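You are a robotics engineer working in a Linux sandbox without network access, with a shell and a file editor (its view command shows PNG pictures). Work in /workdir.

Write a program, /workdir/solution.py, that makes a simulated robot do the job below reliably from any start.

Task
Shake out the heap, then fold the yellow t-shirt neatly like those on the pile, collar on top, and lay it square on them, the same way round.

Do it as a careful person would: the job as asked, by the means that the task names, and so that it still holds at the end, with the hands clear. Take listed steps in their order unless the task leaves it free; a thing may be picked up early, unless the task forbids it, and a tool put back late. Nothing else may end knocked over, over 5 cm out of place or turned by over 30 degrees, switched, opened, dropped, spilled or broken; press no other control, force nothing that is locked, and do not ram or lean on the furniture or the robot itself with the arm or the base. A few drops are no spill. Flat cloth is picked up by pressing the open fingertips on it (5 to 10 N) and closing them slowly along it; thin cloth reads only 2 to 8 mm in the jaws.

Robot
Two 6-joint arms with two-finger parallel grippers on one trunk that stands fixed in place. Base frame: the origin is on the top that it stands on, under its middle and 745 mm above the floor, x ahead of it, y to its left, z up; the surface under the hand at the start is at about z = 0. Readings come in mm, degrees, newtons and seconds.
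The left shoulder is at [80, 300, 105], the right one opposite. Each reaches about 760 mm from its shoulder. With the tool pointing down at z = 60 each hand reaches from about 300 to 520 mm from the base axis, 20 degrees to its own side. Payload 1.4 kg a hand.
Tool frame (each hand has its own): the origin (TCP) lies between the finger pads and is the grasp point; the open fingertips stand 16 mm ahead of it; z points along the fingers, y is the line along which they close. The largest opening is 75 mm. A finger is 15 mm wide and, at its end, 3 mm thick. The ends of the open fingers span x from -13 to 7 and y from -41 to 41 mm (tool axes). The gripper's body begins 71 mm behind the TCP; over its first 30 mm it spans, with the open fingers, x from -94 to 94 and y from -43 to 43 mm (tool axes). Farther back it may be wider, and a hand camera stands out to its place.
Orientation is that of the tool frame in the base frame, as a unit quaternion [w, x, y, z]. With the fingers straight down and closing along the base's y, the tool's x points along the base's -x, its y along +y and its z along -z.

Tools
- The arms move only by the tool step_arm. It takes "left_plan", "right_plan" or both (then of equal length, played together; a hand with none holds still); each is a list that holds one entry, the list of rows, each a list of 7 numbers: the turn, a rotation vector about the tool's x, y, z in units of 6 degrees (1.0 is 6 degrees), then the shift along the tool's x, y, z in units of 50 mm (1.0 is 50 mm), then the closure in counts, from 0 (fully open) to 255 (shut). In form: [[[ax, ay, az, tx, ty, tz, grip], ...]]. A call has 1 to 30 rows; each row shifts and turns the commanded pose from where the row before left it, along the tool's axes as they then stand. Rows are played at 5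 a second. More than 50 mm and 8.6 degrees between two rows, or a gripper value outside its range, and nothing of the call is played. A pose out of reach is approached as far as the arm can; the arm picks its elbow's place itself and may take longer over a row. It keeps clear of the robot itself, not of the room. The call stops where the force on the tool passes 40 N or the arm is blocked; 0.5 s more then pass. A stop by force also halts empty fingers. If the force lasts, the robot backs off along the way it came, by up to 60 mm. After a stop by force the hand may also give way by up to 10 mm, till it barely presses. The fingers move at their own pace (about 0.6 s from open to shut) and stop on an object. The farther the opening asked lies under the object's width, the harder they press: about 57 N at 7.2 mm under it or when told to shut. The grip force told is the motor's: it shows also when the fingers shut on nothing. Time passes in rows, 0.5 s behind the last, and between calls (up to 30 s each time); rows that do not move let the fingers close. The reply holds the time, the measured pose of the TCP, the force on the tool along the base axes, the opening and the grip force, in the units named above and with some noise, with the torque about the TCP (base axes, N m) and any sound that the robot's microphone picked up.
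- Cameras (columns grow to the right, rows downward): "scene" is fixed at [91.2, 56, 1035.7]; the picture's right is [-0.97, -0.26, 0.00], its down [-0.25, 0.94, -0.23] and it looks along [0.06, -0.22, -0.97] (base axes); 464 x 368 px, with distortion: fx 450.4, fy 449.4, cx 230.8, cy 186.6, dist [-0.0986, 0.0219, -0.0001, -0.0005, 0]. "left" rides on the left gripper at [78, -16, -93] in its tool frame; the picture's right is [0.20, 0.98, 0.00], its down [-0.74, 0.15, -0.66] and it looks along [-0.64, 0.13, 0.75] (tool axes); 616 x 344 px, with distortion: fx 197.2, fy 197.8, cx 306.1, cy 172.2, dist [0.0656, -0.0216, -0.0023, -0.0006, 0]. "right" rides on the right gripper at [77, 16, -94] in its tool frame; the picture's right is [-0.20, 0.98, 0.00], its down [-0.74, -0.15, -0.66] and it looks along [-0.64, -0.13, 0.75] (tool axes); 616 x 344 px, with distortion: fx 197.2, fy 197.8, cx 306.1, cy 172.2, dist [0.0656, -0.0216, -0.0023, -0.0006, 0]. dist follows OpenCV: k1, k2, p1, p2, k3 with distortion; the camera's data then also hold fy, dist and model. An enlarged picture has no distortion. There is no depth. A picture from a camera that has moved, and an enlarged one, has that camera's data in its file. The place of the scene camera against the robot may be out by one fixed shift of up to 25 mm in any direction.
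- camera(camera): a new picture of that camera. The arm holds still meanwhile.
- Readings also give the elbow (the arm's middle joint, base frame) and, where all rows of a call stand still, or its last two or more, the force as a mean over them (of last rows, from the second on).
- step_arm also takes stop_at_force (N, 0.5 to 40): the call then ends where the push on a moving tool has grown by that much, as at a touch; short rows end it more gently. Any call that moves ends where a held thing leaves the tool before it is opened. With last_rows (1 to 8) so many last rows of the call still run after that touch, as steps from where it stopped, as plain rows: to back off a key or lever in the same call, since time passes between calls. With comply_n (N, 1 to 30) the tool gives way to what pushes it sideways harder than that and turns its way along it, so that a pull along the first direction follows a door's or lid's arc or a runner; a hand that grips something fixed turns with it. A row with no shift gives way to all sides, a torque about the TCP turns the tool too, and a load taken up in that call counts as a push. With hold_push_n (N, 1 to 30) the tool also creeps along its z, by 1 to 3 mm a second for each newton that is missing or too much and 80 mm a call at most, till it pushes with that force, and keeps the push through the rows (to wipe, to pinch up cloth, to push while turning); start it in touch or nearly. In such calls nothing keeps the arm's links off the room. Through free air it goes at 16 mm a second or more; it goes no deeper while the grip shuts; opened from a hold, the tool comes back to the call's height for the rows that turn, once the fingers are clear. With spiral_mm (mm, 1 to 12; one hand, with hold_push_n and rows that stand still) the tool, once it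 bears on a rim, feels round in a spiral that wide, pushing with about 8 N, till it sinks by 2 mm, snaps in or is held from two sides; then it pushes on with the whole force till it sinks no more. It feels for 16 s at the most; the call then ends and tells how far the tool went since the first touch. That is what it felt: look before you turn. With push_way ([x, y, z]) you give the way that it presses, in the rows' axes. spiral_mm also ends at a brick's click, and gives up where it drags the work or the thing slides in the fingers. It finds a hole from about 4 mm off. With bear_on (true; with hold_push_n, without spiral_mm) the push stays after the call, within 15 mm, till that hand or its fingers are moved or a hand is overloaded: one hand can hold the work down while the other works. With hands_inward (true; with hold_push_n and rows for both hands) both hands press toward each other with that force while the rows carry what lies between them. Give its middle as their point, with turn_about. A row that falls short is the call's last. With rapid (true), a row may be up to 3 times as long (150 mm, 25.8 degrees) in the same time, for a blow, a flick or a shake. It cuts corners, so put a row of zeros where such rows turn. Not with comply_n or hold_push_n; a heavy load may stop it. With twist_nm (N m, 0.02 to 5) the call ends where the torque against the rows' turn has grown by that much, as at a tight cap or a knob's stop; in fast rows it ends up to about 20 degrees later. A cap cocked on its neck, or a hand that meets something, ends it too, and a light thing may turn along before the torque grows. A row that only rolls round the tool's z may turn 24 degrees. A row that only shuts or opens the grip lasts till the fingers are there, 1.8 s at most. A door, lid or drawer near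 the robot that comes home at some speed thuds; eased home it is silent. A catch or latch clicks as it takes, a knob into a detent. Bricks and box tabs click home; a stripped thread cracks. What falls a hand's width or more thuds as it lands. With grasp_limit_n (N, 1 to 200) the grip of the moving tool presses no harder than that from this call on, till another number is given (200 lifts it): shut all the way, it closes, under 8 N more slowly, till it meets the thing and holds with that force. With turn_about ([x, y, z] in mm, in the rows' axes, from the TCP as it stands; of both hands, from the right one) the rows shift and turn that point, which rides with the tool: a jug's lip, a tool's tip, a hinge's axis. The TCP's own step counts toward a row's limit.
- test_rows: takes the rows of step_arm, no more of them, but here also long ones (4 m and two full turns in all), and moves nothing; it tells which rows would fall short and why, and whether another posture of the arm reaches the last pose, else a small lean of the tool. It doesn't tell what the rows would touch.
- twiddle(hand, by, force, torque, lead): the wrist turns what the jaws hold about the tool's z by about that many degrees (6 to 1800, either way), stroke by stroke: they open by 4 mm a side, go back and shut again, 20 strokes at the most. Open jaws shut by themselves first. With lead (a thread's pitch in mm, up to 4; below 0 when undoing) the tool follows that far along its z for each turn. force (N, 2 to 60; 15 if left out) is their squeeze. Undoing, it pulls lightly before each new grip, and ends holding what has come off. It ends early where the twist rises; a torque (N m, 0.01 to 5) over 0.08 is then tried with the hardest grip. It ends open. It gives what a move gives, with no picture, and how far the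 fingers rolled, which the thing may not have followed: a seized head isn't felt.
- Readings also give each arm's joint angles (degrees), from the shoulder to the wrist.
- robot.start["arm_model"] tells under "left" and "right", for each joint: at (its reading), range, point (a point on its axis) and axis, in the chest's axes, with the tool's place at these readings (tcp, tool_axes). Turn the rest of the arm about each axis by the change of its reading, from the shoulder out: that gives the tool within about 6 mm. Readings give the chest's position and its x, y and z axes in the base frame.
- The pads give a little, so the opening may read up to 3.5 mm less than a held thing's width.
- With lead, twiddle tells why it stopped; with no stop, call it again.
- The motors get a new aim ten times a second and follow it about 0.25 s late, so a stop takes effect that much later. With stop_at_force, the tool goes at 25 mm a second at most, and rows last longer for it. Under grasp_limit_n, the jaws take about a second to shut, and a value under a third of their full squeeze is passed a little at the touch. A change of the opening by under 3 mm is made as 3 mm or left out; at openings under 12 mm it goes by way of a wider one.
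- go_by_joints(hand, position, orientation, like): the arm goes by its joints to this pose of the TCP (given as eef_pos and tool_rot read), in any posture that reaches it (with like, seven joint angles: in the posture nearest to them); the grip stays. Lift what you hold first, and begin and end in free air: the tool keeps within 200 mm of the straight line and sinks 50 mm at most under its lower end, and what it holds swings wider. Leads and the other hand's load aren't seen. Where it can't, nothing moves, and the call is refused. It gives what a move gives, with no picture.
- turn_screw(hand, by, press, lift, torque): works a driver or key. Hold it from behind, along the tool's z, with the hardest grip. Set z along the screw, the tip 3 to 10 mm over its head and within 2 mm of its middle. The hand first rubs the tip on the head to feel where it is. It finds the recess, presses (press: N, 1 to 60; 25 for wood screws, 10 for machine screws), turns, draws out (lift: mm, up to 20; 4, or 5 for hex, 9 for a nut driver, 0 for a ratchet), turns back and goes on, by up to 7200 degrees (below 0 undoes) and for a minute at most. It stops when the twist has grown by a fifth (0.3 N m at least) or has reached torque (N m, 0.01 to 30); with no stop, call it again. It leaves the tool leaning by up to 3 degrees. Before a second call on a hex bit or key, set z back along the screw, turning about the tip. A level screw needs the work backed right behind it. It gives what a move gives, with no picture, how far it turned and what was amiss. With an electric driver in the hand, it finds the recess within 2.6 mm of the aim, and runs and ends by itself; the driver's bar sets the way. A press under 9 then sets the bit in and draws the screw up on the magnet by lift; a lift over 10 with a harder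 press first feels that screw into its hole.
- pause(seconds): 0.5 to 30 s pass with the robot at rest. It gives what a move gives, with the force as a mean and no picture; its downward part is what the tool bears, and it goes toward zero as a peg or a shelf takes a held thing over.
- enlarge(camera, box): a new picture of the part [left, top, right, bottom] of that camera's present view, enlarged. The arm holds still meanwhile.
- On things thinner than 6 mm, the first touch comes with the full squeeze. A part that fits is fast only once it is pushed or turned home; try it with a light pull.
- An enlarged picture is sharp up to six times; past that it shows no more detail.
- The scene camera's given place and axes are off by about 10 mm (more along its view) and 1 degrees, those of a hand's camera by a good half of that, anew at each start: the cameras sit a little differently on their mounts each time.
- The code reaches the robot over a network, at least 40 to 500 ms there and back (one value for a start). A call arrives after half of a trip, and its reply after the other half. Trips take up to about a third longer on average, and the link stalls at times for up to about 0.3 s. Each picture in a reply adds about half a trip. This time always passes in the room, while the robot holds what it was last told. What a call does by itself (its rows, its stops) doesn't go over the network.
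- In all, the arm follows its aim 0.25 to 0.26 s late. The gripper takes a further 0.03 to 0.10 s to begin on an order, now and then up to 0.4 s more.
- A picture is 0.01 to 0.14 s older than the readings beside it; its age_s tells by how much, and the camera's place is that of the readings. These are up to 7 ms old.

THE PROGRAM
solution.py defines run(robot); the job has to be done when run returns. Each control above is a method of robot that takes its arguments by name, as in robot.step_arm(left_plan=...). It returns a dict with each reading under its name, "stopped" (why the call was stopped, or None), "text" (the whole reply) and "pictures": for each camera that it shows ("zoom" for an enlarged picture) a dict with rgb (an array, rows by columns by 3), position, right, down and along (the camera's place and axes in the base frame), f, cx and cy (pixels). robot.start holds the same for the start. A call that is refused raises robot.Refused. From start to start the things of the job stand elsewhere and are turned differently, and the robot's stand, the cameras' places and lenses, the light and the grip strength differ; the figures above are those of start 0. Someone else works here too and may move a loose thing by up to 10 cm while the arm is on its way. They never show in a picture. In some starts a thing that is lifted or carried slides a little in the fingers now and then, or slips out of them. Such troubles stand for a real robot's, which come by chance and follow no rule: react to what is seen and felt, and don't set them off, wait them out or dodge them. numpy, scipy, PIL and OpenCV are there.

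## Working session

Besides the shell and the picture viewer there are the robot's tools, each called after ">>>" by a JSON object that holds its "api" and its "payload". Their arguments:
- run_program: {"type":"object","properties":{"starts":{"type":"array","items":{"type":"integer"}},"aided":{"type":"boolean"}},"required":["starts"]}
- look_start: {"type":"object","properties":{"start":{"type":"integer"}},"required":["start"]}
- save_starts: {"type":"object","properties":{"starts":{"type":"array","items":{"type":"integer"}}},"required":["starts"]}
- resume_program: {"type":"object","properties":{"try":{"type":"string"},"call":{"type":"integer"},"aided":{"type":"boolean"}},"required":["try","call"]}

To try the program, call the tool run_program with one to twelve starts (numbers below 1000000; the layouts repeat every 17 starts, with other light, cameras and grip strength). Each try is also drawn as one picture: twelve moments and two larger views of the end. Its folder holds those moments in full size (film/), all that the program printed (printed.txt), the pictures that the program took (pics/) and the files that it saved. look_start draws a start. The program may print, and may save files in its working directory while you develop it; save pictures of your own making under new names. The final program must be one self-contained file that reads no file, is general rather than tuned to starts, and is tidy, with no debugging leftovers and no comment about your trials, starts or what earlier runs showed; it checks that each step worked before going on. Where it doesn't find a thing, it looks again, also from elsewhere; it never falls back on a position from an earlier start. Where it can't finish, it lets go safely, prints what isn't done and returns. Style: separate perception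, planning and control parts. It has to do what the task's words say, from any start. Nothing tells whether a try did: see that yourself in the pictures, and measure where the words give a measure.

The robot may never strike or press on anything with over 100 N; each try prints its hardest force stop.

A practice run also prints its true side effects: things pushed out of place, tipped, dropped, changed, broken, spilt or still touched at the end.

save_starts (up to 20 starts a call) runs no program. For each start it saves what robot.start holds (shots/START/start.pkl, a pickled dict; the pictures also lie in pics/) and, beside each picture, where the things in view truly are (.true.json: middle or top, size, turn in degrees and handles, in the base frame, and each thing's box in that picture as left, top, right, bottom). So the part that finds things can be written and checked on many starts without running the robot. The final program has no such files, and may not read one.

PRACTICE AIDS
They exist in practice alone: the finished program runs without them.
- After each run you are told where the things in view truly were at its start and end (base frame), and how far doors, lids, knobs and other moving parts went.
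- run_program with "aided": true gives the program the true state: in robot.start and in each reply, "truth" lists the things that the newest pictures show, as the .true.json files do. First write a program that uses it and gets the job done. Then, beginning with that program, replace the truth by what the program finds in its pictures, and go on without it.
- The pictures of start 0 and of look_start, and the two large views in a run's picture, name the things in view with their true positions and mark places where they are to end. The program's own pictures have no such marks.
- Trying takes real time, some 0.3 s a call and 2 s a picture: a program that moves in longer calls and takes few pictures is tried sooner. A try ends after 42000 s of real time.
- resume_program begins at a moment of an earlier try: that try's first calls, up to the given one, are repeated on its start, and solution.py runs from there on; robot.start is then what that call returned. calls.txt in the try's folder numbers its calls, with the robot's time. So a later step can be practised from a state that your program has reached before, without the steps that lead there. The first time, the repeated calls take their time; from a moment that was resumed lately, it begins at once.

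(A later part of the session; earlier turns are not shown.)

```bash
cd /workdir; sed -n 228,330p src/i_plans.py
```

```text
def approach(cell, now, poses, height=135.0):
    """Legs that bring the hands to a little above these poses."""
    for rise in (60, 40):
        up = cell.rows({**now, **poses}, {hand: [p + rise * UP] for hand, p in poses.items()}, (), 80, 20)
        legs = up and cell.route(now, {hand: up[hand][-1] for hand in poses}, height)
        if legs:
            return legs
    raise NoWay(f"no clear path for the {' and '.join(poses)} hand")


def along_course(hand, closed, end, course):
    """Poses along a course, changing evenly from the one at the pinch to the one at its end."""
    travel = np.cumsum(np.linalg.norm(np.diff(np.vstack([closed[:3], course[:, :3]]), axis=0), axis=1))
    total, poses = course[-1, 3], []
    for (*point, turn), share in zip(course[:-1], travel / travel[-1]):
        heading = bearing(point[:2] - foot(hand))
        spin = (1 - share) * (closed[3] + turn) + share * (end[3] + turn - total)
        lean = (1 - share) * turned(closed[4:], turn) + share * turned(end[4:], turn - total)
        poses.append([*point, np.clip(spin, heading - 104, heading + 104), *lean])
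    return np.vstack([on_tips(poses), end])


def leaving(held, way, opening, climb):
    """The poses of a hand that has opened towards one side, has stroked on that way, climbing, and has risen."""
    closing = tool_axes(held)[:, 1]
    ahead = np.r_[np.sign(closing[:2] @ way) * closing[:2], np.zeros(4)]
    return held + opening * (np.c_[[0.5, 0.96, 1.08]] * ahead + abs(closing[2]) / 2 * UP) + np.c_[[1 + climb / 2, 1.5 + climb, 46]] * UP


def corrected(path, grip, course, held):
    """A path that ends where the cloth belongs which is really held, rather than the grip's point."""
    miss, way = np.clip(held - grip.point, -11, 11), unit(course[0, :2] - grip.point)
    shift = np.linspace(miss, turned(miss - 2 * (miss @ way) * way, course[-1, 3]), len(path))
    return path + np.pad(shift, ((0, 0), (0, 4)))


def landings(cell, hand, grip, closed, course):
    """The choices of poses in which to let go at the end of a course: the mirror image of the pinch is best."""
    *tip, turn = course[-1]
    back = unit(grip.point - course[0, :2])
    sense, skew = grip.sense(closed[3]), round(2 * wrap(closed[3] - bearing(back) - 90, 180))
    lean = closed[4:] + (RELEASE_LEAN - closed[4:] @ back) * back
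    return cell.choices(hand, np.array(tip), closed[3] + turn - skew, (min(skew, 0) - 27, max(skew, 0) + 27),
                        sense * np.array([48, 34, 18, 0, -18, -36]), turned(lean, turn), (-sense * STROKE_ROOM, 0.0))


def carries(cell, now, moves, pace):
    """Ways to make one move, or two at once, best first, as (grips, poses at the pinch, paths, courses) by hand."""
    options = []
    for hands in itertools.permutations(SIDE, len(moves)):
        grips, courses = (dict(zip(hands, part)) for part in zip(*moves))
        for found in pinches(cell, now, grips):
            for cost, closed in found[:21:20]:
                choices = {hand: landings(cell, hand, grips[hand], closed[hand], courses[hand]) for hand in hands}
                options += [(cost + more, grips, courses, closed, end) for more, end in cell.matches(choices, now)[:1]]
    for cost, grips, courses, closed, end in sorted(options, key=lambda option: option[0])[:4]:
        keys = {hand: along_course(hand, closed[hand], end[hand], courses[hand]) for hand in grips}
        paths = cell.rows({**now, **closed}, keys, [-1], pace, 15)
        cell.last_cost = cost  # DEV
        if paths:
            yield grips, closed, paths, courses


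# =============================================================================
# Planning: holding the shirt up and laying it out
# =============================================================================

HANG_TOPS = ((565.0, 455.0), (600.0, 428.0))
LAY_SHIFTS = ((0, 0), (15, 0), (15, 15), (30, 15), (50, 25), (80, 35))


class Lay(NamedTuple):
    """How cloth that hangs `length` from the hands is laid out; y and slant count towards the pile's side."""
    length: float
    x: float
    y: float
    stroke: float
    slant: float = 0.0
    shakes: int = 0
    sweep: float = 50.0
    pace: float = 55.0
    widest: float = 0.0


BY_CUFFS = Lay(280, 220, 20, stroke=120, shakes=2, pace=70, widest=490)
BY_HEM = Lay(400, 175, 0, stroke=170, slant=5.0)
BY_FLANK = Lay(330, 200, 10, stroke=170)
BY_FOLD_LINE = Lay(222, 243, 8, stroke=150, sweep=180)
BY_FOLD = Lay(200, 248, 10, stroke=170, sweep=190)


def holding(hand, xy, z, spin, under_shelf):
    """A pose for holding cloth: the higher and farther out it is, the more the tool leans."""
    heading, radius = bearing(xy - foot(hand)), np.linalg.norm(xy - foot(hand))
    lean = np.interp(z, [0, 140, 330, 460], [np.interp(radius, [160, 280, 520, 650], [-12, 16, 16, 45]), 45, 85, 100])
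    if under_shelf:
        heading = np.interp(z, [200, 400], [heading, SIDE[hand] * np.interp(xy[1] * SIDE[hand], [-50, 120], [-15, 20])])
    roll = np.interp(z, [100, 350], [100, 70 if under_shelf else 103])
    return on_tips([*xy, z, heading + np.clip(spin - heading, -roll, roll), *(lean * direction(heading))])
```

```bash
cd /workdir; cat src/h_moves.py; cat src/g_shirt.py
```

```text
from f_station import *
# =============================================================================
# Control: handling the cloth and the pile
# =============================================================================

PILE_PRESS, TABLE_PRESS, STUCK = 25.0, 5.0, 14.0


def stiffness(hand, point):
    """How many newtons the fingertips press for each mm that they are aimed below the table."""
    return np.interp(np.linalg.norm(point[:2] - foot(hand)), [170, 260, 350, 450, 560], [4.5, 2.8, 2.4, 1.8, 1.0])


class Handler:
    """Pinches cloth, and hangs, lays and carries it; slides the pile."""

    def __init__(self, station):
        self.station, self.arms, self.cell = station, station.arms, station.cell
        self.alarmed = False

    def press(self, poses, force, opening=None):
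        """Sets the fingertips down at these poses, pressing with about that force."""
        arms, stiff = self.arms, {hand: stiffness(hand, p) for hand, p in poses.items()}
        paths = {hand: np.vstack([arms.now[hand], (arms.now[hand] + p) / 2, p + np.c_[[14, 5, 2 - force / stiff[hand]]] * UP])
                 for hand, p in poses.items()}
        for _ in range(4):
            with contextlib.suppress(Bumped):
                arms.play(paths, opening)
            amiss = {hand: force - arms.force(hand)[2] for hand in poses}
            paths = {hand: arms.now[hand] - np.c_[[0, min(0.8 * lack / stiff[hand], 6)]] * UP
                     for hand, lack in amiss.items() if not -5 < lack < 3.5}
            if not paths:
                return

    def hover(self, poses, opening, height=135.0):
        """Brings the hands over these poses."""
        for paths in approach(self.cell, self.arms.now, poses, height):
            self.arms.play(paths, opening)

    def lag(self, hand, grip):
        """How far the fingertips trail their aim in the direction of the grip's sweep, as a shift that would make up for it."""
        aim = self.arms.now[hand]
        inward = -grip.sense(aim[3]) * direction(aim[3] + 90)
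        return (tips_of(aim) - tips_of(self.arms.measured(hand)))[:2] @ inward, np.r_[inward, np.zeros(4)]

    def shut(self, grips, paths, opening):
        """Shuts the fingers along the paths; where the sweeping one sticks to the table, it is eased until it slides."""
        arms, scoops = self.arms, [hand for hand in paths if grips[hand].sweep]
        paths = {hand: path - path[0] + arms.now[hand] for hand, path in paths.items()}
        before = {hand: self.lag(hand, grips[hand])[0] for hand in scoops}
        arms.play({hand: path[:3] for hand, path in paths.items()}, {hand: opening[hand] * CLOSING[1:3, 0] for hand in paths})
        for _ in range(3):
            easing = {}
            for hand in scoops:
                lag, inward = self.lag(hand, grips[hand])
                short = lag - before[hand] - (arms.now[hand] - paths[hand][2]) @ inward
                self.station.robot.note('mid', hand, round(before[hand], 1), round(lag, 1), 'short', round(short, 1), arms.force(hand), arms.gap(hand))  # DEV
                if short > STUCK:
                    rise = 0.35 * max(arms.force(hand)[2], 6) / stiffness(hand, arms.now[hand])
                    easing[hand] = arms.now[hand] + np.c_[[0, 0.7, 1]] * rise * UP + np.c_[[0, 0, 0.4]] * short * inward
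            if not easing:
                break
            arms.play(easing)
        fade = np.linspace(1, [0, 0, 0.5, 0, 0, 0], len(CLOSING) - 2)
        arms.play({hand: path[2:] + fade * (arms.now[hand] - path[2]) for hand, path in paths.items()},
                  {hand: opening[hand] * CLOSING[3:, 0] for hand in paths})

    def pinch(self, grips, closed):
        """Closes the fingers along the table; a hand that gets too few layers tries once more, farther in."""
        arms, hands = self.arms, list(grips)
        paths = {hand: grip.closing(closed[hand]) for hand, grip in grips.items()}
        opening = {hand: grip.width(closed[hand]) for hand, grip in grips.items()}
        middle = np.mean([grip.point for grip in grips.values()], 0)
        for force in (11.0, 13.0):
            landing = {hand: paths[hand][0] for hand in hands}
            if force > 11:
                arms.grip({hand: max(arms.gap(hand), 12.0) for hand in hands})
                self.station.rise(hands, 25.0)
                self.hover(landing, opening, 0.0)
            self.press(landing, force)
            with contextlib.suppress(Bumped):
                self.shut(grips, {hand: paths[hand] for hand in hands}, opening)
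            for hand in hands:
                grip, lag = grips[hand], self.lag(hand, grips[hand])[0]
                self.station.robot.note('pinched', hand, type(grip).__name__, round(grip.opening), 'lag', round(lag, 1), 'gap', arms.gap(hand), tips_of(arms.measured(hand)) - np.r_[grip.point, 0])  # DEV
                inward = 4 * unit(middle - grip.point) - 5 * grip.outward
                more_dip = np.clip((12 - lag) / 4, -2.5, 2.5) * (grip.dip > 0)
                paths[hand] = grip.closing(closed[hand] + np.r_[inward, np.zeros(4)], more_dip)
                opening[hand] += 12.0
            hands = [hand for hand in hands if not arms.holds(hand) or arms.gap(hand) < grips[hand].gap]
            if not hands:
                return
        if any(not arms.holds(hand) or arms.gap(hand) < 0.6 * grips[hand].gap for hand in hands):
            with contextlib.suppress(Slipped):
                self.station.rise(grips, 14.0)
            self.let_go({hand: grip.outward for hand, grip in grips.items()}, gently=True)
            raise Missed("the fingers did not catch the cloth")

    def take(self, ways, cloth):
        """Makes the pinch of the first of these ways that the hands can get to, and gives that way."""
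        for way in ways:
            grips, closed = way[:2]
            try:
                self.hover({hand: grip.closing(closed[hand])[0] for hand, grip in grips.items()},
                           {hand: grip.width(closed[hand]) for hand, grip in grips.items()})
            except NoWay:
                continue
            self.alarmed = not self.alarmed and cloth.has_left(self.station.scene())
            if self.alarmed:
                raise Missed("the shirt has been moved")
            self.station.robot.note('take', closed, {h: p[-1] for h, p in way[2].items()})  # DEV
            self.pinch(grips, closed)
            self.station.robot.probe('pinched', closed)  # DEV
            return way
        raise NoWay("the hands cannot get to the cloth")

    def let_go(self, ways, gently=False):
        """Opens the fingers so that only the one on the given side moves, strokes the cloth down that way, and lifts them.

        Done `gently`, the stroke is shorter and climbs, so that it does not push what lies underneath.
        """
        arms = self.arms
        slipped = [arms.gap(hand) for hand in ways]  # DEV
        self.station.robot.probe('held', ways, True)  # DEV
        for opening in (38 if gently else 48, 34, 20, 8):
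            keys = {hand: leaving(arms.now[hand], way, opening, 10.0 * gently) for hand, way in ways.items()}
            opened = {hand: np.linspace(arms.now[hand], poses[0], 4) for hand, poses in keys.items()}
            paths = self.cell.rows({**arms.now, **{hand: poses[0] for hand, poses in keys.items()}},
                                   {hand: poses[1:] for hand, poses in keys.items()}, (), 22.0, 20.0)
            if paths and self.cell.worst_strain(arms.now, opened) < 1.3:
                break
        arms.play(opened, {hand: max(opening, 30) * np.array([0.4, 0.75, 1.0]) + arms.gap(hand) for hand in ways})
        self.station.robot.note('opened', opening, slipped)  # DEV
        self.station.robot.probe('opened', ways)  # DEV
        if paths:
            arms.play(paths)
        else:
            self.station.rise(ways)

    def put_down(self):
        """Lowers what the hands may still hold, and lets go of it."""
        arms = self.arms
        hands = list(filter(arms.holds, SIDE))
        if not hands:
            return
        if max(arms.now[hand][2] for hand in hands) > 150:
            with contextlib.suppress(NoWay):
                self.station.park([hand for hand in SIDE if hand not in hands])
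            with contextlib.suppress(NoWay, Slipped):
                arms.play(draping(self.cell, arms.now, hands))
        with contextlib.suppress(Slipped):
            self.station.rise(hands, min(PILE_TOP + 50 - min(arms.now[hand][2] for hand in hands), -1.0))
        arms.grip({hand: 40.0 for hand in hands})
        self.station.rise(hands)

    def carry(self, options, cloth, pace=45.0, gently=False):
        """Makes the first set of simultaneous moves that can be made; if the cloth slips, it is taken back to where it lay."""
        grips, _, paths, courses = self.take((way for moves in options for way in carries(self.cell, self.arms.now, moves, pace)), cloth)
        better = {hand: corrected(path, grips[hand], courses[hand], tips_of(self.arms.measured(hand))[:2]) for hand, path in paths.items()}
        for share in (1.0, 0.5):
            blend = {hand: path + share * (better[hand] - path) for hand, path in paths.items()}
            if self.cell.worst_strain(self.arms.now, blend) < 1.5:
                paths = blend
                self.station.robot.note('corrected', share, {h: (better[h] - p)[-1, :2] for h, p in paths.items()})  # DEV
                break
        try:
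            self.arms.play(paths)
        except (Slipped, Bumped) as trouble:
            with contextlib.suppress(Slipped, Bumped):
                self.arms.play(self.arms.way_back)
            self.let_go({hand: grip.outward for hand, grip in grips.items()}, gently=True)
            raise Missed(trouble)
        self.let_go({hand: unit(course[-1, :2] - course[-2, :2]) for hand, course in courses.items()}, gently)

    def stretch(self, hang, widest):
        """Draws the raised hands apart until the cloth is taut."""
        hang.span = widest
        with contextlib.suppress(NoWay):
            self.arms.move(sequence(hang.aloft(*hang.top)), pace=10, stop_at_force=7)
        left, right = (tips_of(self.arms.measured(hand)) for hand in SIDE)
        hang.span = np.linalg.norm(left - right) - 12

    def shake_out(self, pairs, cloth, lay):
        """Holds the cloth up by the first pair of grips that can be made, shakes it and lays it out."""
        ways = (way for grips in pairs for way in lifts(self.cell, self.arms.now, grips, lay.widest))
        _, _, paths, hang = self.take(ways, cloth)
        try:
            self.arms.play(paths)
            if lay.widest:
                self.stretch(hang, lay.widest)
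            self.station.robot.note('span', hang.span)  # DEV
            self.arms.play(hang.laying(self.arms.now, lay))
        except Setback as trouble:
            self.put_down()
            raise Slipped(trouble)
        self.let_go({hand: direction(lay.stroke * side) for hand, side in SIDE.items()})

    def drag(self, hand, path):
        """Presses the open fingers on the pile and takes it along the path, making up for the arm's give; tells where it got to."""
        arms = self.arms
        self.hover({hand: path[0]}, {hand: OPEN}, 190.0)
        with contextlib.suppress(Bumped):
            arms.play({hand: np.linspace(arms.now[hand], path[0], 4)})
            arms.play({hand: np.vstack([np.tile(path[0], (7, 1)), path])}, hold_push_n=PILE_PRESS)
            for _ in range(2):
                lag = path[-1, :2] - arms.measured(hand)[:2]
                if np.linalg.norm(lag) > 10:
                    self.push_by(hand, lag)
            self.push_by(hand, arms.measured(hand)[:2] - arms.now[hand][:2])
        reached = tips_of(arms.measured(hand))[:2]
        self.station.rise([hand], 65.0)
        arms.settle(hand)
        return reached

    def push_by(self, hand, shift):
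        shares = np.linspace(0, 1, 2 + int(np.linalg.norm(shift) / 15))[:, None]
        self.arms.play({hand: self.arms.now[hand] + shares * np.r_[shift, np.zeros(4)]}, hold_push_n=PILE_PRESS)

    def push(self, hand, path, way):
        """Slides the shut fingertips along the table, pressing harder when they ride up, and takes them back before they rise."""
        arms = self.arms
        self.hover({hand: path[0] + 70 * UP}, {hand: 0.0}, 190.0)
        self.press({hand: path[0]}, TABLE_PRESS + 2)
        self.station.robot.note('down', tips_of(arms.measured(hand)), arms.force(hand))  # DEV
        level = min(tips_of(arms.measured(hand))[2], 2.0)
        with contextlib.suppress(Bumped):
            for first in range(0, len(path) - 1, 5):
                part, risen = path[first:first + 6], np.clip(tips_of(arms.measured(hand))[2] - level - 1, 0, 4)
                self.station.robot.note('part', tips_of(arms.measured(hand)), arms.force(hand))  # DEV
                sinking = np.minimum(np.arange(len(part)), 1)[:, None] * risen * UP
                arms.play({hand: part - part[0] + arms.now[hand] - sinking}, hold_push_n=float(TABLE_PRESS + risen))
        self.station.robot.note('pushed', tips_of(arms.measured(hand)), tips_of(path[-1]), arms.measured(hand)[3:], path[-1, 3:], arms.force(hand))  # DEV
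        self.station.robot.probe('pushed', [hand])  # DEV
        arms.play({hand: arms.now[hand] + np.c_[[0, 15, 35, 45]] * np.r_[-way, 0.4, 0, 0, 0]})
        self.station.rise([hand], 100.0)
        arms.settle(hand)
from b_sight import *
# =============================================================================
# Perception: the shirt's shape
# =============================================================================
# Points of a shirt are (u, v): u runs from the hem to the collar, v across from the middle.

LENGTH, HALF_WIDTH = 437.0, 159.0
HALF_OUTLINE = np.array([(0, HALF_WIDTH), (257, HALF_WIDTH), (255, 201), (333, 243), (392, 139), (426, 61), (LENGTH, 50),
                         (426, 28), (423, 0)])
FLOWER, CUFF, EDGE_HEIGHT = np.array([290.0, 0.0]), np.array([300.0, 240.0]), 3.0
SIDE_FOLD, HEM_FOLD, CROSS_FOLD, PILE_TOP = 85.0, 72.0, 210.0, 50.0
FOLDED_MIDDLE, FOLDED_SIZE = np.array([(CROSS_FOLD + LENGTH) / 2, 0.0]), np.array([LENGTH - CROSS_FOLD, 188.0])


class Frame:
    """A place and a heading on the table."""

    def __init__(self, point, heading, local=(0.0, 0.0)):
        self.origin, self.heading = point - turned(local, heading), float(heading)

    def place(self, points):
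        return self.origin + turned(points, self.heading)

    def local(self, points):
        return turned(np.asarray(points) - self.origin, -self.heading)

    def way(self, local):
        return unit(turned(local, self.heading))


def fold_line(u):
    """The v of a side's fold: inside the pile's edge, and more so at the hem, since the cloth spreads when it is turned over."""
    return np.interp(u, [0, 280], [HEM_FOLD, SIDE_FOLD])


def pattern(sides=(), start=0.0, end=LENGTH, line=fold_line):
    """Points round a shirt whose `sides` (1, -1) are folded in, and of which u = `start` to `end` is left."""
    mask = np.zeros((500, 460), np.uint8)
    cv2.fillPoly(mask, [(np.vstack([HALF_OUTLINE, HALF_OUTLINE[::-1] * [1, -1]]) + [10, 250]).astype(np.int32)], 1)
    mask[:, :int(start) + 10] = mask[:, int(end) + 11:] = 0
    for side in sides:
        mask[(np.arange(500)[:, None] - 250) * side > line(np.arange(460) - 10)] = 0
    return cv2.findContours(mask, cv2.RETR_EXTERNAL, cv2.CHAIN_APPROX_NONE)[0][0][::8, 0] - [10.0, 250.0]


STRIP, FOLDED = pattern((1, -1)), pattern((1, -1), CROSS_FOLD)
PILED = FOLDED_MIDDLE + 0.96 * (pattern((1, -1), CROSS_FOLD, line=lambda u: FOLDED_SIZE[1] / 2 + 0 * u) - FOLDED_MIDDLE)
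SKIRT = pattern()[pattern()[:, 0] < 220]


def match(patch, points, guess, shift=80, turn=25, pivot=None):
    """The frame near `guess` that lays a pattern's points on the outline, and the share of them that lie on it."""
    middle = points.mean(0) if pivot is None else pivot
    steps = np.arange(-shift, shift + 1, 10.0)
    places = guess.place(middle) + np.stack(np.meshgrid(steps, steps), -1).reshape(-1, 2)
    trials = []
    for heading in guess.heading + np.arange(-turn, turn + 1, 5.0):
        laid = places[:, None] + turned(points - middle, heading)
        score = np.where(lookup(patch.seen, laid), np.exp(-(lookup(patch.inside, laid) / 12)**2), 0.5).mean(1)
        trials.append((score.max(), *places[score.argmax()], heading))

    def misses(values):
        cells = Frame(values[:2], values[2], middle).place(shown) - MAP_ORIGIN
        return ndimage.map_coordinates(patch.inside, cells.T, float, order=1, mode="nearest")

    values = np.array(max(trials)[1:])
    shown = points[lookup(patch.seen, Frame(values[:2], values[2], middle).place(points))]
    if len(shown) < len(points) / 4:
        return guess, 0.0
    values = least_squares(misses, values, loss="cauchy", f_scale=6.0, x_scale=[3.0, 3.0, 1.0]).x
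    return Frame(values[:2], wrap(values[2]), middle), float((abs(misses(values)) < 10).mean())


def has_seam(cloth, frame):
    """Whether a darker line runs along the edge that the frame takes for the hem."""
    edge = np.array([cloth.edge(frame.place([0, v]), frame.way([-1, 0]), 3.0, 25.0) for v in range(-130, 131, 10)])
    points = edge[:, None, None] + turned(np.stack(np.meshgrid(range(2, 32), range(-4, 5, 2)), -1), frame.heading)
    green = cv2.GaussianBlur(cloth.rgb[..., 1].astype(np.float32), (0, 0), 0.8)
    shade = ndimage.map_coordinates(green, np.moveaxis(points - MAP_ORIGIN, -1, 0), order=1).mean(1)
    dips = np.minimum(shade[:, :-8], shade[:, 8:]) / np.maximum(shade[:, 4:-4], 1) - 1
    return np.median(ndimage.maximum_filter1d(dips, 3, axis=1), 0).max() > 0.04


def find_skirt(cloth, guess):
    """The frame of a shirt whose hem and lower flanks lie flat, or None."""
    found = [match(cloth, SKIRT, guess, 40, 10)]
    found += [match(cloth, SKIRT, Frame(cloth.centre, heading, SKIRT.mean(0)), 180, 45) for heading in range(0, 360, 90)]
    found = [(frame, fit) for frame, fit in found if fit > 0.7 and lookup(cloth.inside, frame.place(SKIRT.mean(0))) > 40]
    return max(found, key=lambda one: one[1] + 0.35 * has_seam(cloth, one[0]))[0] if found else None


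def without_fold(side):
    """The part of the outline that stays where it is when that side is folded in."""
    points = pattern([side])
    return points[points[:, 1] * side < fold_line(points[:, 0]) - 8]


def without_corner(points, side):
    return points[(points[:, 0] > 180) | (points[:, 1] * side < 0)]


def lies_spread(cloth, frame, side):
    """Whether the hem's corner and the sleeve on that side lie spread out, as far as they are seen."""
    points = frame.place(np.array([(22, HALF_WIDTH - 27), (80, HALF_WIDTH - 21), (305, 190)]) * [1, side])
    return ((lookup(cloth.inside, points) > 0) | ~lookup(cloth.seen, points)).all()


def flat_edge(cloth, frame):
    """Points on the outline of the shirt's lower part, which lies flat, and the outward directions there."""
    outline = ndimage.gaussian_filter1d(cloth.outline, 2, axis=0, mode="wrap")
    (u, v), chosen = frame.local(outline).T, ndimage.minimum_filter1d(lookup(cloth.seen, outline), 20, mode="wrap")
    hem, flank = (abs(u) < 15) & (abs(v) < HALF_WIDTH - 15), (abs(abs(v) - HALF_WIDTH) < 12) & (u > 15) & (u < 160)
    chosen = np.flatnonzero(chosen & (hem | flank))[::6]
    outward = turned(np.where(hem[:, None], [-1, 0], np.sign(v)[:, None] * [0, 1]), frame.heading)
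    return at_height(outline[chosen], EDGE_HEIGHT), at_height(outward[chosen], 0.0)


def patch_in(view, colour, z):
    """The area and the middle of the patch of that colour, taken to lie at height z."""
    try:
        top = Cloth([TableMap([view], z)], colour)
    except Setback:
        return 0.0, None
    return top.area, top.centre


def folded_frame(top, guess=None):
    """The frame of a folded shirt that lies face up, by its outline and its print or a guess, and how well it fits."""
    if top.flower is not None:
        return match(top, PILED, Frame(top.flower, 0.0, FLOWER), 10, 180, FLOWER)
    if guess is None:
        raise Setback("the print of the folded shirt does not show")
    return match(top, PILED, Frame(top.centre, guess.heading, FOLDED_MIDDLE), 20, 30)


def margins(top, pile):
    """By how much a shirt reaches beyond the pile's fold, first flank, collar and second flank; slivers do not count."""
    core = pile.local(np.argwhere(top.inside >= min(10, top.inside.max())) + MAP_ORIGIN)
    low, high = np.percentile(core, [0.3, 99.7], axis=0) - FOLDED_MIDDLE
    return np.r_[-low, high] + 10 - np.tile(FOLDED_SIZE / 2, 2)
```

```bash
cd /workdir; cat src/c_reach.py; cat src/a_head.py
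```

```text
from g_shirt import *
# =============================================================================
# Planning: the arms' reach and paths
# =============================================================================
# A pose is (x, y, z, spin, lean_x, lean_y): the tool points down, is spun about the
# vertical, and is then leant so that the fingers point towards (lean_x, lean_y).

UPPER_ARM, FOREARM, FOREARM_OFFSET, WRIST_LINK = 264.0, 245.0, 60.0, 74.0
TOOL_LENGTH, TOOL_OFFSET, FINGERTIP, OPEN, EMPTY_GAP = 166.3, 44.0, 16.0, 75.0, 0.4
SHOULDER_HEIGHT, SHOULDER_OFFSET = 105.0, 20.0
JOINT_LIMITS = np.array([[-140.0, -60.0, 0.0, -85.5, -78.0, -115.0], [140.0, 115.0, 170.0, 85.5, 78.0, 115.0]])
UP = np.array([0.0, 0.0, 1.0, 0.0, 0.0, 0.0])
LEAN_STEP = 6.0
LEANS = np.stack(np.meshgrid(*[np.arange(-120.0, 121.0, LEAN_STEP)] * 2, indexing="ij"), -1)


def foot(hand):
    return np.array([60.0, 300.0 * SIDE[hand]])


def pose(xy, z, spin, tilt=0.0):
    """A pose whose fingers close along a level line, tilted about that line."""
    return np.array([xy[0], xy[1], z, spin, *(tilt * direction(spin))])


def tool_axes(poses):
    poses = np.asarray(poses, float)
    flat = poses.reshape(-1, 6)
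    spin = np.radians(flat[:, 3])
    down = np.zeros((len(flat), 3, 3))
    down[:, 0, 0], down[:, 1, 0] = -np.cos(spin), -np.sin(spin)
    down[:, 0, 1], down[:, 1, 1] = -np.sin(spin), np.cos(spin)
    down[:, 2, 2] = -1.0
    lean = Rotation.from_rotvec(np.c_[flat[:, 5], -flat[:, 4], np.zeros(len(flat))], degrees=True)
    return (lean.as_matrix() @ down).reshape(poses.shape[:-1] + (3, 3))


def on_tips(poses):
    """The poses moved back so that the fingertips, not the TCP, are at their points."""
    poses = np.array(poses, float)
    axes = tool_axes(poses)
    poses[..., :3] -= FINGERTIP * axes[..., 2]
    poses[..., 2] += 5.5 * abs(axes[..., 2, 0])
    return poses


def tips_of(poses):
    return poses[..., :3] + FINGERTIP * tool_axes(poses)[..., 2]


def stroked(poses, shift, cant):
    """The poses with their fingertips shifted along the line of closing, and canted farther that way."""
    line, poses = direction(poses[..., 3] + 90).T, poses.copy()
    poses[..., :2] += (shift - FINGERTIP * np.radians(cant)) * line
    poses[..., 4:] += cant * line
    return poses


def obliquity(skew):
    """How much longer a stroke has to be that is turned by that angle."""
    return 1 / np.maximum(abs(np.cos(np.radians(skew))), 0.75)


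def pose_from_axes(position, axes, near_spin):
    lean = unit(axes[:2, 2]) * np.degrees(np.arccos(np.clip(-axes[2, 2], -1, 1)))
    down = Rotation.from_rotvec([-lean[1], lean[0], 0.0], degrees=True).as_matrix() @ axes
    return np.array([*position, near_spin + wrap(bearing(-down[:2, 0]) - near_spin), *lean])


def dot(a, b):
    return np.einsum("...i,...i", a, b)


def arm_plane(swing):
    """The level directions along and across the arm, and a function for the directions in its plane."""
    out = np.stack([np.cos(swing), np.sin(swing), np.zeros_like(swing)], -1)
    across = np.stack([-out[..., 1], out[..., 0], out[..., 2]], -1)
    return out, across, lambda angle: np.sin(angle)[..., None] * out + np.cos(angle)[..., None] * UP[:3]


def joint_angles(hand, tcp, axes):
    """Inverse kinematics: the six joint angles in radians, and the room left to full stretch and to the arm's axis."""
    x, y, z = axes[..., 0], axes[..., 1], axes[..., 2]
    rel = tcp - TOOL_OFFSET * x - TOOL_LENGTH * z - [*foot(hand), SHOULDER_HEIGHT]
    swing = np.arctan2(rel[..., 1], rel[..., 0])
    out, across, ray = arm_plane(swing)
    pitch = np.arctan2(-z[..., 2], dot(z, out))
    radius = np.hypot(rel[..., 0], rel[..., 1])
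    r, h = radius - SHOULDER_OFFSET - WRIST_LINK * np.cos(pitch), rel[..., 2] + WRIST_LINK * np.sin(pitch)
    span, fore = np.hypot(r, h), np.hypot(FOREARM, FOREARM_OFFSET)
    bend = np.arccos(np.clip((span**2 - UPPER_ARM**2 - fore**2) / (2 * UPPER_ARM * fore), -1, 1))
    shoulder = np.arctan2(r, h) - np.arctan2(fore * np.sin(bend), UPPER_ARM + fore * np.cos(bend))
    elbow = bend + np.arctan2(FOREARM_OFFSET, FOREARM)
    back = ray(pitch)
    angles = [swing, shoulder, elbow, pitch - shoulder - elbow + np.pi / 2, np.arcsin(np.clip(dot(z, across), -1, 1)),
              np.arctan2(dot(y, back), -dot(x, back))]
    return np.stack(angles, -1), np.minimum((UPPER_ARM + fore - 5 - span) / 2, (radius - 70) / 4)


def linkage(hand, angles):
    """Forward kinematics: the TCP, the tool's axes, and the centres of balls that cover the arm."""
    swing, shoulder, elbow, nod, yaw, roll = np.moveaxis(angles, -1, 0)
    out, across, ray = arm_plane(swing)
    base = np.array([*foot(hand), SHOULDER_HEIGHT])
    joint = base + SHOULDER_OFFSET * out + UPPER_ARM * ray(shoulder)
    along, ahead, back = ray(shoulder + elbow), ray(shoulder + elbow + nod), ray(shoulder + elbow + nod - np.pi / 2)
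    bar = joint + FOREARM_OFFSET * ray(shoulder + elbow - np.pi / 2)
    wrist = bar + FOREARM * along + WRIST_LINK * ahead
    yaw, roll = yaw[..., None], roll[..., None]
    z, aside = np.cos(yaw) * ahead + np.sin(yaw) * across, np.cos(yaw) * across - np.sin(yaw) * ahead
    x, y = np.sin(roll) * aside - np.cos(roll) * back, np.cos(roll) * aside + np.sin(roll) * back
    tcp = wrist + TOOL_OFFSET * x + TOOL_LENGTH * z
    balls = [joint, bar + 54 * along, bar + 140 * along, bar + FOREARM * along, wrist + 65 * back, wrist,
             tcp - TOOL_OFFSET * x - 100 * z, tcp + 78 * x - 16 * SIDE[hand] * y - 93 * z, tcp - 20 * x - 45 * z,
             (base + joint) / 2]
    return tcp, np.stack([x, y, z], -1), np.stack(balls, -2)


def offset_tool(hand, tcp, axes, offsets):
    """Where the tool is when each joint is turned on by its offset."""
    angles = joint_angles(hand, tcp, axes)[0]
    moved, turned_axes, _ = linkage(hand, angles + offsets)
    return tcp + moved - linkage(hand, angles)[0], turned_axes


BALL_RADII = np.array([57.0, 50.0, 42.0, 48.0, 44.0, 40.0, 58.0, 30.0, 38.0, 48.0])
ARM_GAP = 22.0
HAND_BALLS, HAND_RADII, CAMERA_BALL = slice(6, 9), np.array([60.0, 30.0, 55.0]), 7


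def resample(path, ticks):
    return np.stack([np.interp(ticks, np.arange(len(path)), column) for column in path.T], 1)


class Cell:
    """The space that the arms keep to: off the wall ahead, the mast, and the wall and shelf at the sides."""
    FRONT, BACK, FLANK = 630.0, -170.0, 425.0
    EAVES, HEADROOM = 188.0, np.array([400.0, 377.0, 370.0, 364.0, 356.0, 356.0, 340.0, 372.0, 360.0, 400.0])

    def __init__(self):
        self.open_side, self.pile = 0.0, None
        self.offsets = {hand: np.zeros(6) for hand in SIDE}

    def clearance(self, hand, balls):
        x, y, z = balls[..., 0], balls[..., 1], balls[..., 2]
        aside = np.where(y * self.open_side > 0, 0.0, abs(y)) + BALL_RADII
        room = np.minimum.reduce([
            self.FRONT - x - BALL_RADII, x - BALL_RADII - self.BACK, self.FLANK - aside,
            np.maximum(self.EAVES - aside, self.HEADROOM - z), np.hypot(x, y) - BALL_RADII - 35.0, z - BALL_RADII + 8.0])
        if self.pile:
            beside = np.maximum(abs(self.pile.local(balls[..., :2]) - FOLDED_MIDDLE) - FOLDED_SIZE / 2, 0)
            room = np.minimum(room, np.hypot(np.linalg.norm(beside, axis=-1), np.maximum(z - PILE_TOP, 0)) - BALL_RADII + 4.0)
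        grip = balls[..., HAND_BALLS, :]
        x, y, z = grip[..., 0], grip[..., 1], grip[..., 2]
        base = np.array([*foot(hand), 105.0])
        upper = balls[..., :1, :] - base
        share = np.clip(((grip - base) * upper).sum(-1) / (upper**2).sum(-1), 0, 1)
        beyond_plate = np.maximum(abs(np.stack([x, abs(y), z], -1) - [60.0, 300.0, 0.0]) - [36.0, 100.0, 20.0], 0)
        own = np.minimum.reduce([
            np.linalg.norm(grip - base - share[..., None] * upper, axis=-1) - 72.0,
            np.hypot(np.hypot(x - 60.0, abs(y) - 300.0), np.maximum(z - 105.0, 0)) - 76.0,
            np.linalg.norm(beyond_plate, axis=-1) - 38.0,
            np.hypot(np.maximum(np.hypot(x, y) - 55.0, 0), np.maximum(z - 30.0, 0)) - 35.0]) - HAND_RADII
        return np.minimum(room.min(-1), own.min(-1))

    def strain(self, hand, poses, other=None):
        """0 where a pose is comfortable, 1 at the edge of what is allowed, and more beyond it."""
        angles, room = joint_angles(hand, poses[..., :3], tool_axes(poses))
        motors = np.degrees(angles - self.offsets[hand])
        room = np.minimum(room, np.minimum(motors - JOINT_LIMITS[0], JOINT_LIMITS[1] - motors).min(-1))
        balls = linkage(hand, angles)[2]
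        gap = self.clearance(hand, balls)
        if other is not None:
            centres, radii = other
            square = ((balls**2).sum(-1)[..., None] + (centres**2).sum(-1)[..., None, :]
                      - 2 * balls @ np.swapaxes(centres, -1, -2))
            between = np.sqrt(np.maximum(square, 0)) - BALL_RADII[:, None] - radii
            gap = np.minimum(gap, between.min((-1, -2)) - ARM_GAP)
        return np.maximum(np.maximum(1 - room / 5.0, 1 - gap / 10.0), 0.0)

    @staticmethod
    def obstacle(hand, poses):
        return linkage(hand, joint_angles(hand, poses[..., :3], tool_axes(poses))[0])[2], BALL_RADII

    def choices(self, hand, tip, spin, slack=(0, 0), cants=(0.0,), lean=(0.0, 0.0), stroke=(0.0, 0.0)):
        """Poses with the fingertips at a point that can also make a stroke along the line of closing.

        Gives pairs of poses, before and after that, and their costs, cheapest first. A cant raises one of the fingers.
        """
        heading = bearing(tip[:2] - foot(hand))
        spins, tilt, cant = np.reshape(np.meshgrid(spin + np.arange(min(slack), max(slack) + 1, 9), range(-52, 45, 8), cants), (3, -1))
        leans = tilt * direction(spins) + cant * direction(spins + 90)
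        poses = on_tips(np.c_[np.tile(tip, (len(spins), 1)), spins, leans.T])
        pairs = np.stack([poses, stroked(poses, stroke[0] * obliquity(spins - spin)[:, None], stroke[1]) - 4 * UP], 1)
        strain = self.strain(hand, pairs).max(1)
        cost = (4 * strain**2 + 1.5 * np.minimum(self.strain(hand, pairs[:, 1] + 70 * UP), 1) + ((spins - spin) / 27)**2
                + ((poses[:, 4:] - lean)**2).sum(1) / 40**2 + ((spins - heading) / 110)**2)
        order = [k for k in np.argsort(cost) if strain[k] < 0.85 and abs(spins[k] - heading) < 160]
        return pairs[order], cost[order]

    def gaps(self, lefts, rights):
        """The gap between the arms for each pose of the left hand with each pose of the right one."""
        others = self.obstacle("right", rights)[0].reshape(-1, 3)
        return np.array([(cdist(balls, others).reshape(len(balls), len(rights), -1) - BALL_RADII[:, None, None] - BALL_RADII)
                         .min((0, 2)) for balls in self.obstacle("left", lefts)[0]])

    def matches(self, choices, now):
        """Ways to pick one pose for each hand with the arms clear of each other, as (cost, poses), cheapest first."""
        both = {hand: choices.get(hand, (np.tile(now[hand], (1, 2, 1)), np.zeros(1))) for hand in SIDE}
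        (lefts, left_cost), (rights, right_cost) = both.values()
        if not len(lefts) or not len(rights):
            return []
        gap = np.minimum(*(self.gaps(lefts[:, k], rights[:, k]) for k in (0, 1)))
        cost = np.where(gap > ARM_GAP + 3, left_cost[:, None] + right_cost + np.maximum(2.5 - gap / 20, 0), np.inf)
        best = zip(*np.unravel_index(np.argsort(cost, axis=None)[:40], cost.shape))
        return [(cost[i, j], {hand: both[hand][0][k, 0] for hand, k in zip(SIDE, (i, j)) if hand in choices})
                for i, j in best if np.isfinite(cost[i, j])]

    def lean_path(self, hand, path, firm, other):
        """Leans the tool along a path as little as is needed; `firm` marks poses to be kept as they are."""
        if self.strain(hand, path, other).max() < 0.7:
            return path
        shape = LEANS.shape[:2]
        effort = (LEANS**2).sum(-1) / 900.0
        steps = [(i, j) for i in (-1, 0, 1) for j in (-1, 0, 1)]
        pinned = np.flatnonzero(firm)
        total, trace = np.zeros(shape), []
        for k, p in enumerate(path):
            trial = np.broadcast_to(p, shape + (6,)).copy()
            trial[..., 4:] += LEANS
            usable = abs(LEANS).max(-1) <= LEAN_STEP * abs(pinned - k).min()
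            usable &= (np.linalg.norm(trial[..., 4:], axis=-1) < 112) & (trial[..., 4:] @ unit(p[:2] - foot(hand)) > -45)
            usable |= effort == 0
            strain = self.strain(hand, trial[usable], (other[0][k], other[1]))
            cost = np.full(shape, 1e9)
            cost[usable] = effort[usable] + 10 * strain**2 + 300 * np.maximum(strain - 0.8, 0)
            padded = np.pad(total, 1, constant_values=1e12)
            options = np.stack([padded[1 + i:1 + i + shape[0], 1 + j:1 + j + shape[1]] + 1.0 * (i * i + j * j)
                                for i, j in steps])
            trace.append(options.argmin(0))
            total = cost + options.min(0)
        node, leans = np.unravel_index(total.argmin(), shape), []
        for came in trace[::-1]:
            leans.append(LEANS[node])
            node = tuple(np.add(node, steps[came[node]]))
        rough, smooth = path.copy(), path.copy()
        rough[:, 4:] += leans[::-1]
        smooth[:, 4:] += ndimage.gaussian_filter1d(np.array(leans[::-1]), 1.2, axis=0, mode="nearest")
        fine = (self.strain(hand, smooth, other) < np.maximum(self.strain(hand, rough, other), 0.8)) & ~firm
        return np.where(fine[:, None], smooth, rough)

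    def worst_strain(self, now, paths):
        """The highest strain on the paths, not counting a strain that they start with and ease."""
        worst = 0.0
        for hand, path in paths.items():
            strain = self.strain(hand, path, self.obstacle(OTHER[hand], paths.get(OTHER[hand], now[OTHER[hand]])))
            eased = np.flatnonzero(strain <= 0.9)
            worst = max(worst, strain[eased[0] if len(eased) else -1:].max(), 2 * (strain.max() - max(strain[0], 0.5)))
        return worst

    def plan(self, now, keys, firm_keys=(), step=16.0):
        """Fine paths through each moving hand's key poses, where the keys lie on them, and their worst strain."""
        keys = {hand: np.vstack([now[hand], *way]) for hand, way in keys.items()}
        counts = np.ceil(np.maximum(spacing(keys, step, step / 2), 1e-3))
        marks = np.r_[0, np.cumsum(counts)].astype(int)
        ticks = np.arange(marks[-1] + 1)
        firm = np.isin(ticks, [0, *marks[1:][list(firm_keys)]])
        paths = {hand: np.tile(now[hand], (len(ticks), 1)) for hand in SIDE}
        for hand, way in keys.items():
            paths[hand] = resample(way, np.interp(ticks, marks, np.arange(len(marks))))
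        order = sorted(keys, key=lambda hand: SIDE[hand] * self.open_side)
        for hand in order:
            other = paths[OTHER[hand]]
            first_of_two = len(order) == 2 and hand == order[0]
            obstacle = (other[:, None, :3], np.array([55.0])) if first_of_two else self.obstacle(OTHER[hand], other)
            paths[hand] = self.lean_path(hand, paths[hand], firm, obstacle)
        if len(order) == 2 and self.worst_strain(now, paths) > 1.0:
            for hand in order:
                paths[hand] = self.lean_path(hand, paths[hand], firm, self.obstacle(OTHER[hand], paths[OTHER[hand]]))
        paths = {hand: paths[hand] for hand in keys}
        return paths, marks, self.worst_strain(now, paths)

    def caution(self, now, paths):
        """For each step of the paths, 0 where the arms are far apart, rising to 1 where they pass closely."""
        left, right = (self.obstacle(hand, paths.get(hand, now[hand][None]))[0] for hand in SIDE)
        gap = (np.linalg.norm(left[:, :, None] - right[:, None], axis=-1) - BALL_RADII[:, None] - BALL_RADII).min((1, 2))
        return np.interp(np.minimum(gap[1:], gap[:-1]), [ARM_GAP + 10, ARM_GAP + 45], [1, 0])

    def rows(self, now, keys, firm_keys, pace, turn_pace):
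        """Clear paths with one pose a row, or None. `pace` is in mm a row: one value, or one for each key."""
        for step in (16.0, 7.0):
            paths, marks, strain = self.plan(now, keys, firm_keys, step)
            if strain <= 1.0:
                break
        else:
            return None
        least = self.caution(now, paths) * spacing(paths, 32.0, 10.0)
        for slowing in (1.0, 0.6, 0.35):
            ticks = [0.0]
            for first, last, speed in zip(marks, marks[1:], np.broadcast_to(pace, len(marks) - 1)):
                part = {hand: path[first:last + 1] for hand, path in paths.items()}
                length = np.r_[0, np.cumsum(np.maximum(spacing(part, speed, turn_pace), least[first:last]) + 1e-9)] / slowing
                ticks += list(first + np.interp(np.linspace(0, length[-1], max(int(length[-1] + 0.95), 1) + 1)[1:],
                                                length, np.arange(len(length))))
            coarse = {hand: resample(path, ticks) for hand, path in paths.items()}
            between = {hand: resample(path, np.arange(0, len(path) - 0.9, 0.25)) for hand, path in coarse.items()}
            if self.worst_strain(now, between) <= 1.1:
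                return coarse
        return paths

    def hop(self, now, targets, height, detour):
        """Paths up, across and down; a detour bends them towards the table's middle, or if below 0 round the arm's foot."""
        keys = {}
        for hand, target in targets.items():
            first, last = (p + max(height - p[2], 0.0) * UP for p in (now[hand], target))
            middle = (first + last) / 2
            via = [420.0, 130.0 * SIDE[hand]] if detour > 0 else foot(hand) + 330 * unit(middle[:2] - foot(hand))
            middle[:2] += abs(detour) * (via - middle[:2])
            keys[hand] = [first, middle, last, target]
        fresh = [k for k in range(4) if k == 3 or (detour or k != 1) and any(
            abs(way[k] - (way[3] if k else now[hand])).max() > 1 for hand, way in keys.items())]
        return self.rows(now, {hand: [way[k] for k in fresh] for hand, way in keys.items()}, [-1], 85.0, 20.0)

    def route(self, now, targets, height):
        """Legs that bring empty hands to their targets, together or one after the other, or None."""
        for share, detour in ((1.0, 0.0), (0.7, 0.0), (1.0, 1.0), (0.7, 0.7), (1.0, -1.0), (0.0, 0.0), (0.0, 0.7)):
            paths = self.hop(now, targets, share * height, detour)
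            if paths is not None:
                return [paths]
        for hand in targets if len(targets) == 2 else ():
            first = self.route(now, {hand: targets[hand]}, height)
            second = first and self.route({**now, hand: targets[hand]}, {OTHER[hand]: targets[OTHER[hand]]}, height)
            if second:
                return first + second
        return None


def spacing(paths, pace, turn_pace):
    """How many rows each step of these simultaneous paths takes."""
    steps = np.array([np.diff(path, axis=0) for path in paths.values()])
    return np.maximum(np.linalg.norm(steps[..., :3], axis=-1) / pace,
                      np.linalg.norm(steps[..., 3:], axis=-1) / turn_pace).max(0)
"""Shake out a heaped t-shirt, fold it, and lay it on the pile of folded shirts.

Lengths are in mm and angles in degrees, in the robot's base frame.
"""
import contextlib
import itertools
import re
from typing import NamedTuple

import cv2
import numpy as np
from scipy import ndimage
from scipy.optimize import least_squares
from scipy.spatial.distance import cdist
from scipy.spatial.transform import Rotation

SIDE = {"left": 1.0, "right": -1.0}
OTHER = {"left": "right", "right": "left"}
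V = {}  # DEV


class Setback(Exception):
    """A step did not have the effect that it should have had."""


class NoWay(Setback):
    """A step was not begun, because the arms cannot make it."""


class Missed(Setback):
    """The fingers came up empty, and the cloth lies as before."""


class Slipped(Setback):
    """Cloth has left the fingers that held it."""


class Untidy(Setback):
    """The cloth has not taken the shape that a fold should give it."""


class Bumped(Setback):
    """A move was stopped by force."""


def unit(v):
    v = np.asarray(v, float)
    return v / max(np.linalg.norm(v), 1e-9)


def direction(angle):
    return np.array([np.cos(np.radians(angle)), np.sin(np.radians(angle))])


def bearing(v):
    return float(np.degrees(np.arctan2(v[1], v[0])))


def wrap(angle, period=360.0):
    return (angle + period / 2) % period - period / 2


def turned(points, angle):
    c, s = direction(angle)
    return np.asarray(points, float) @ np.array([[c, s], [-s, c]])
```

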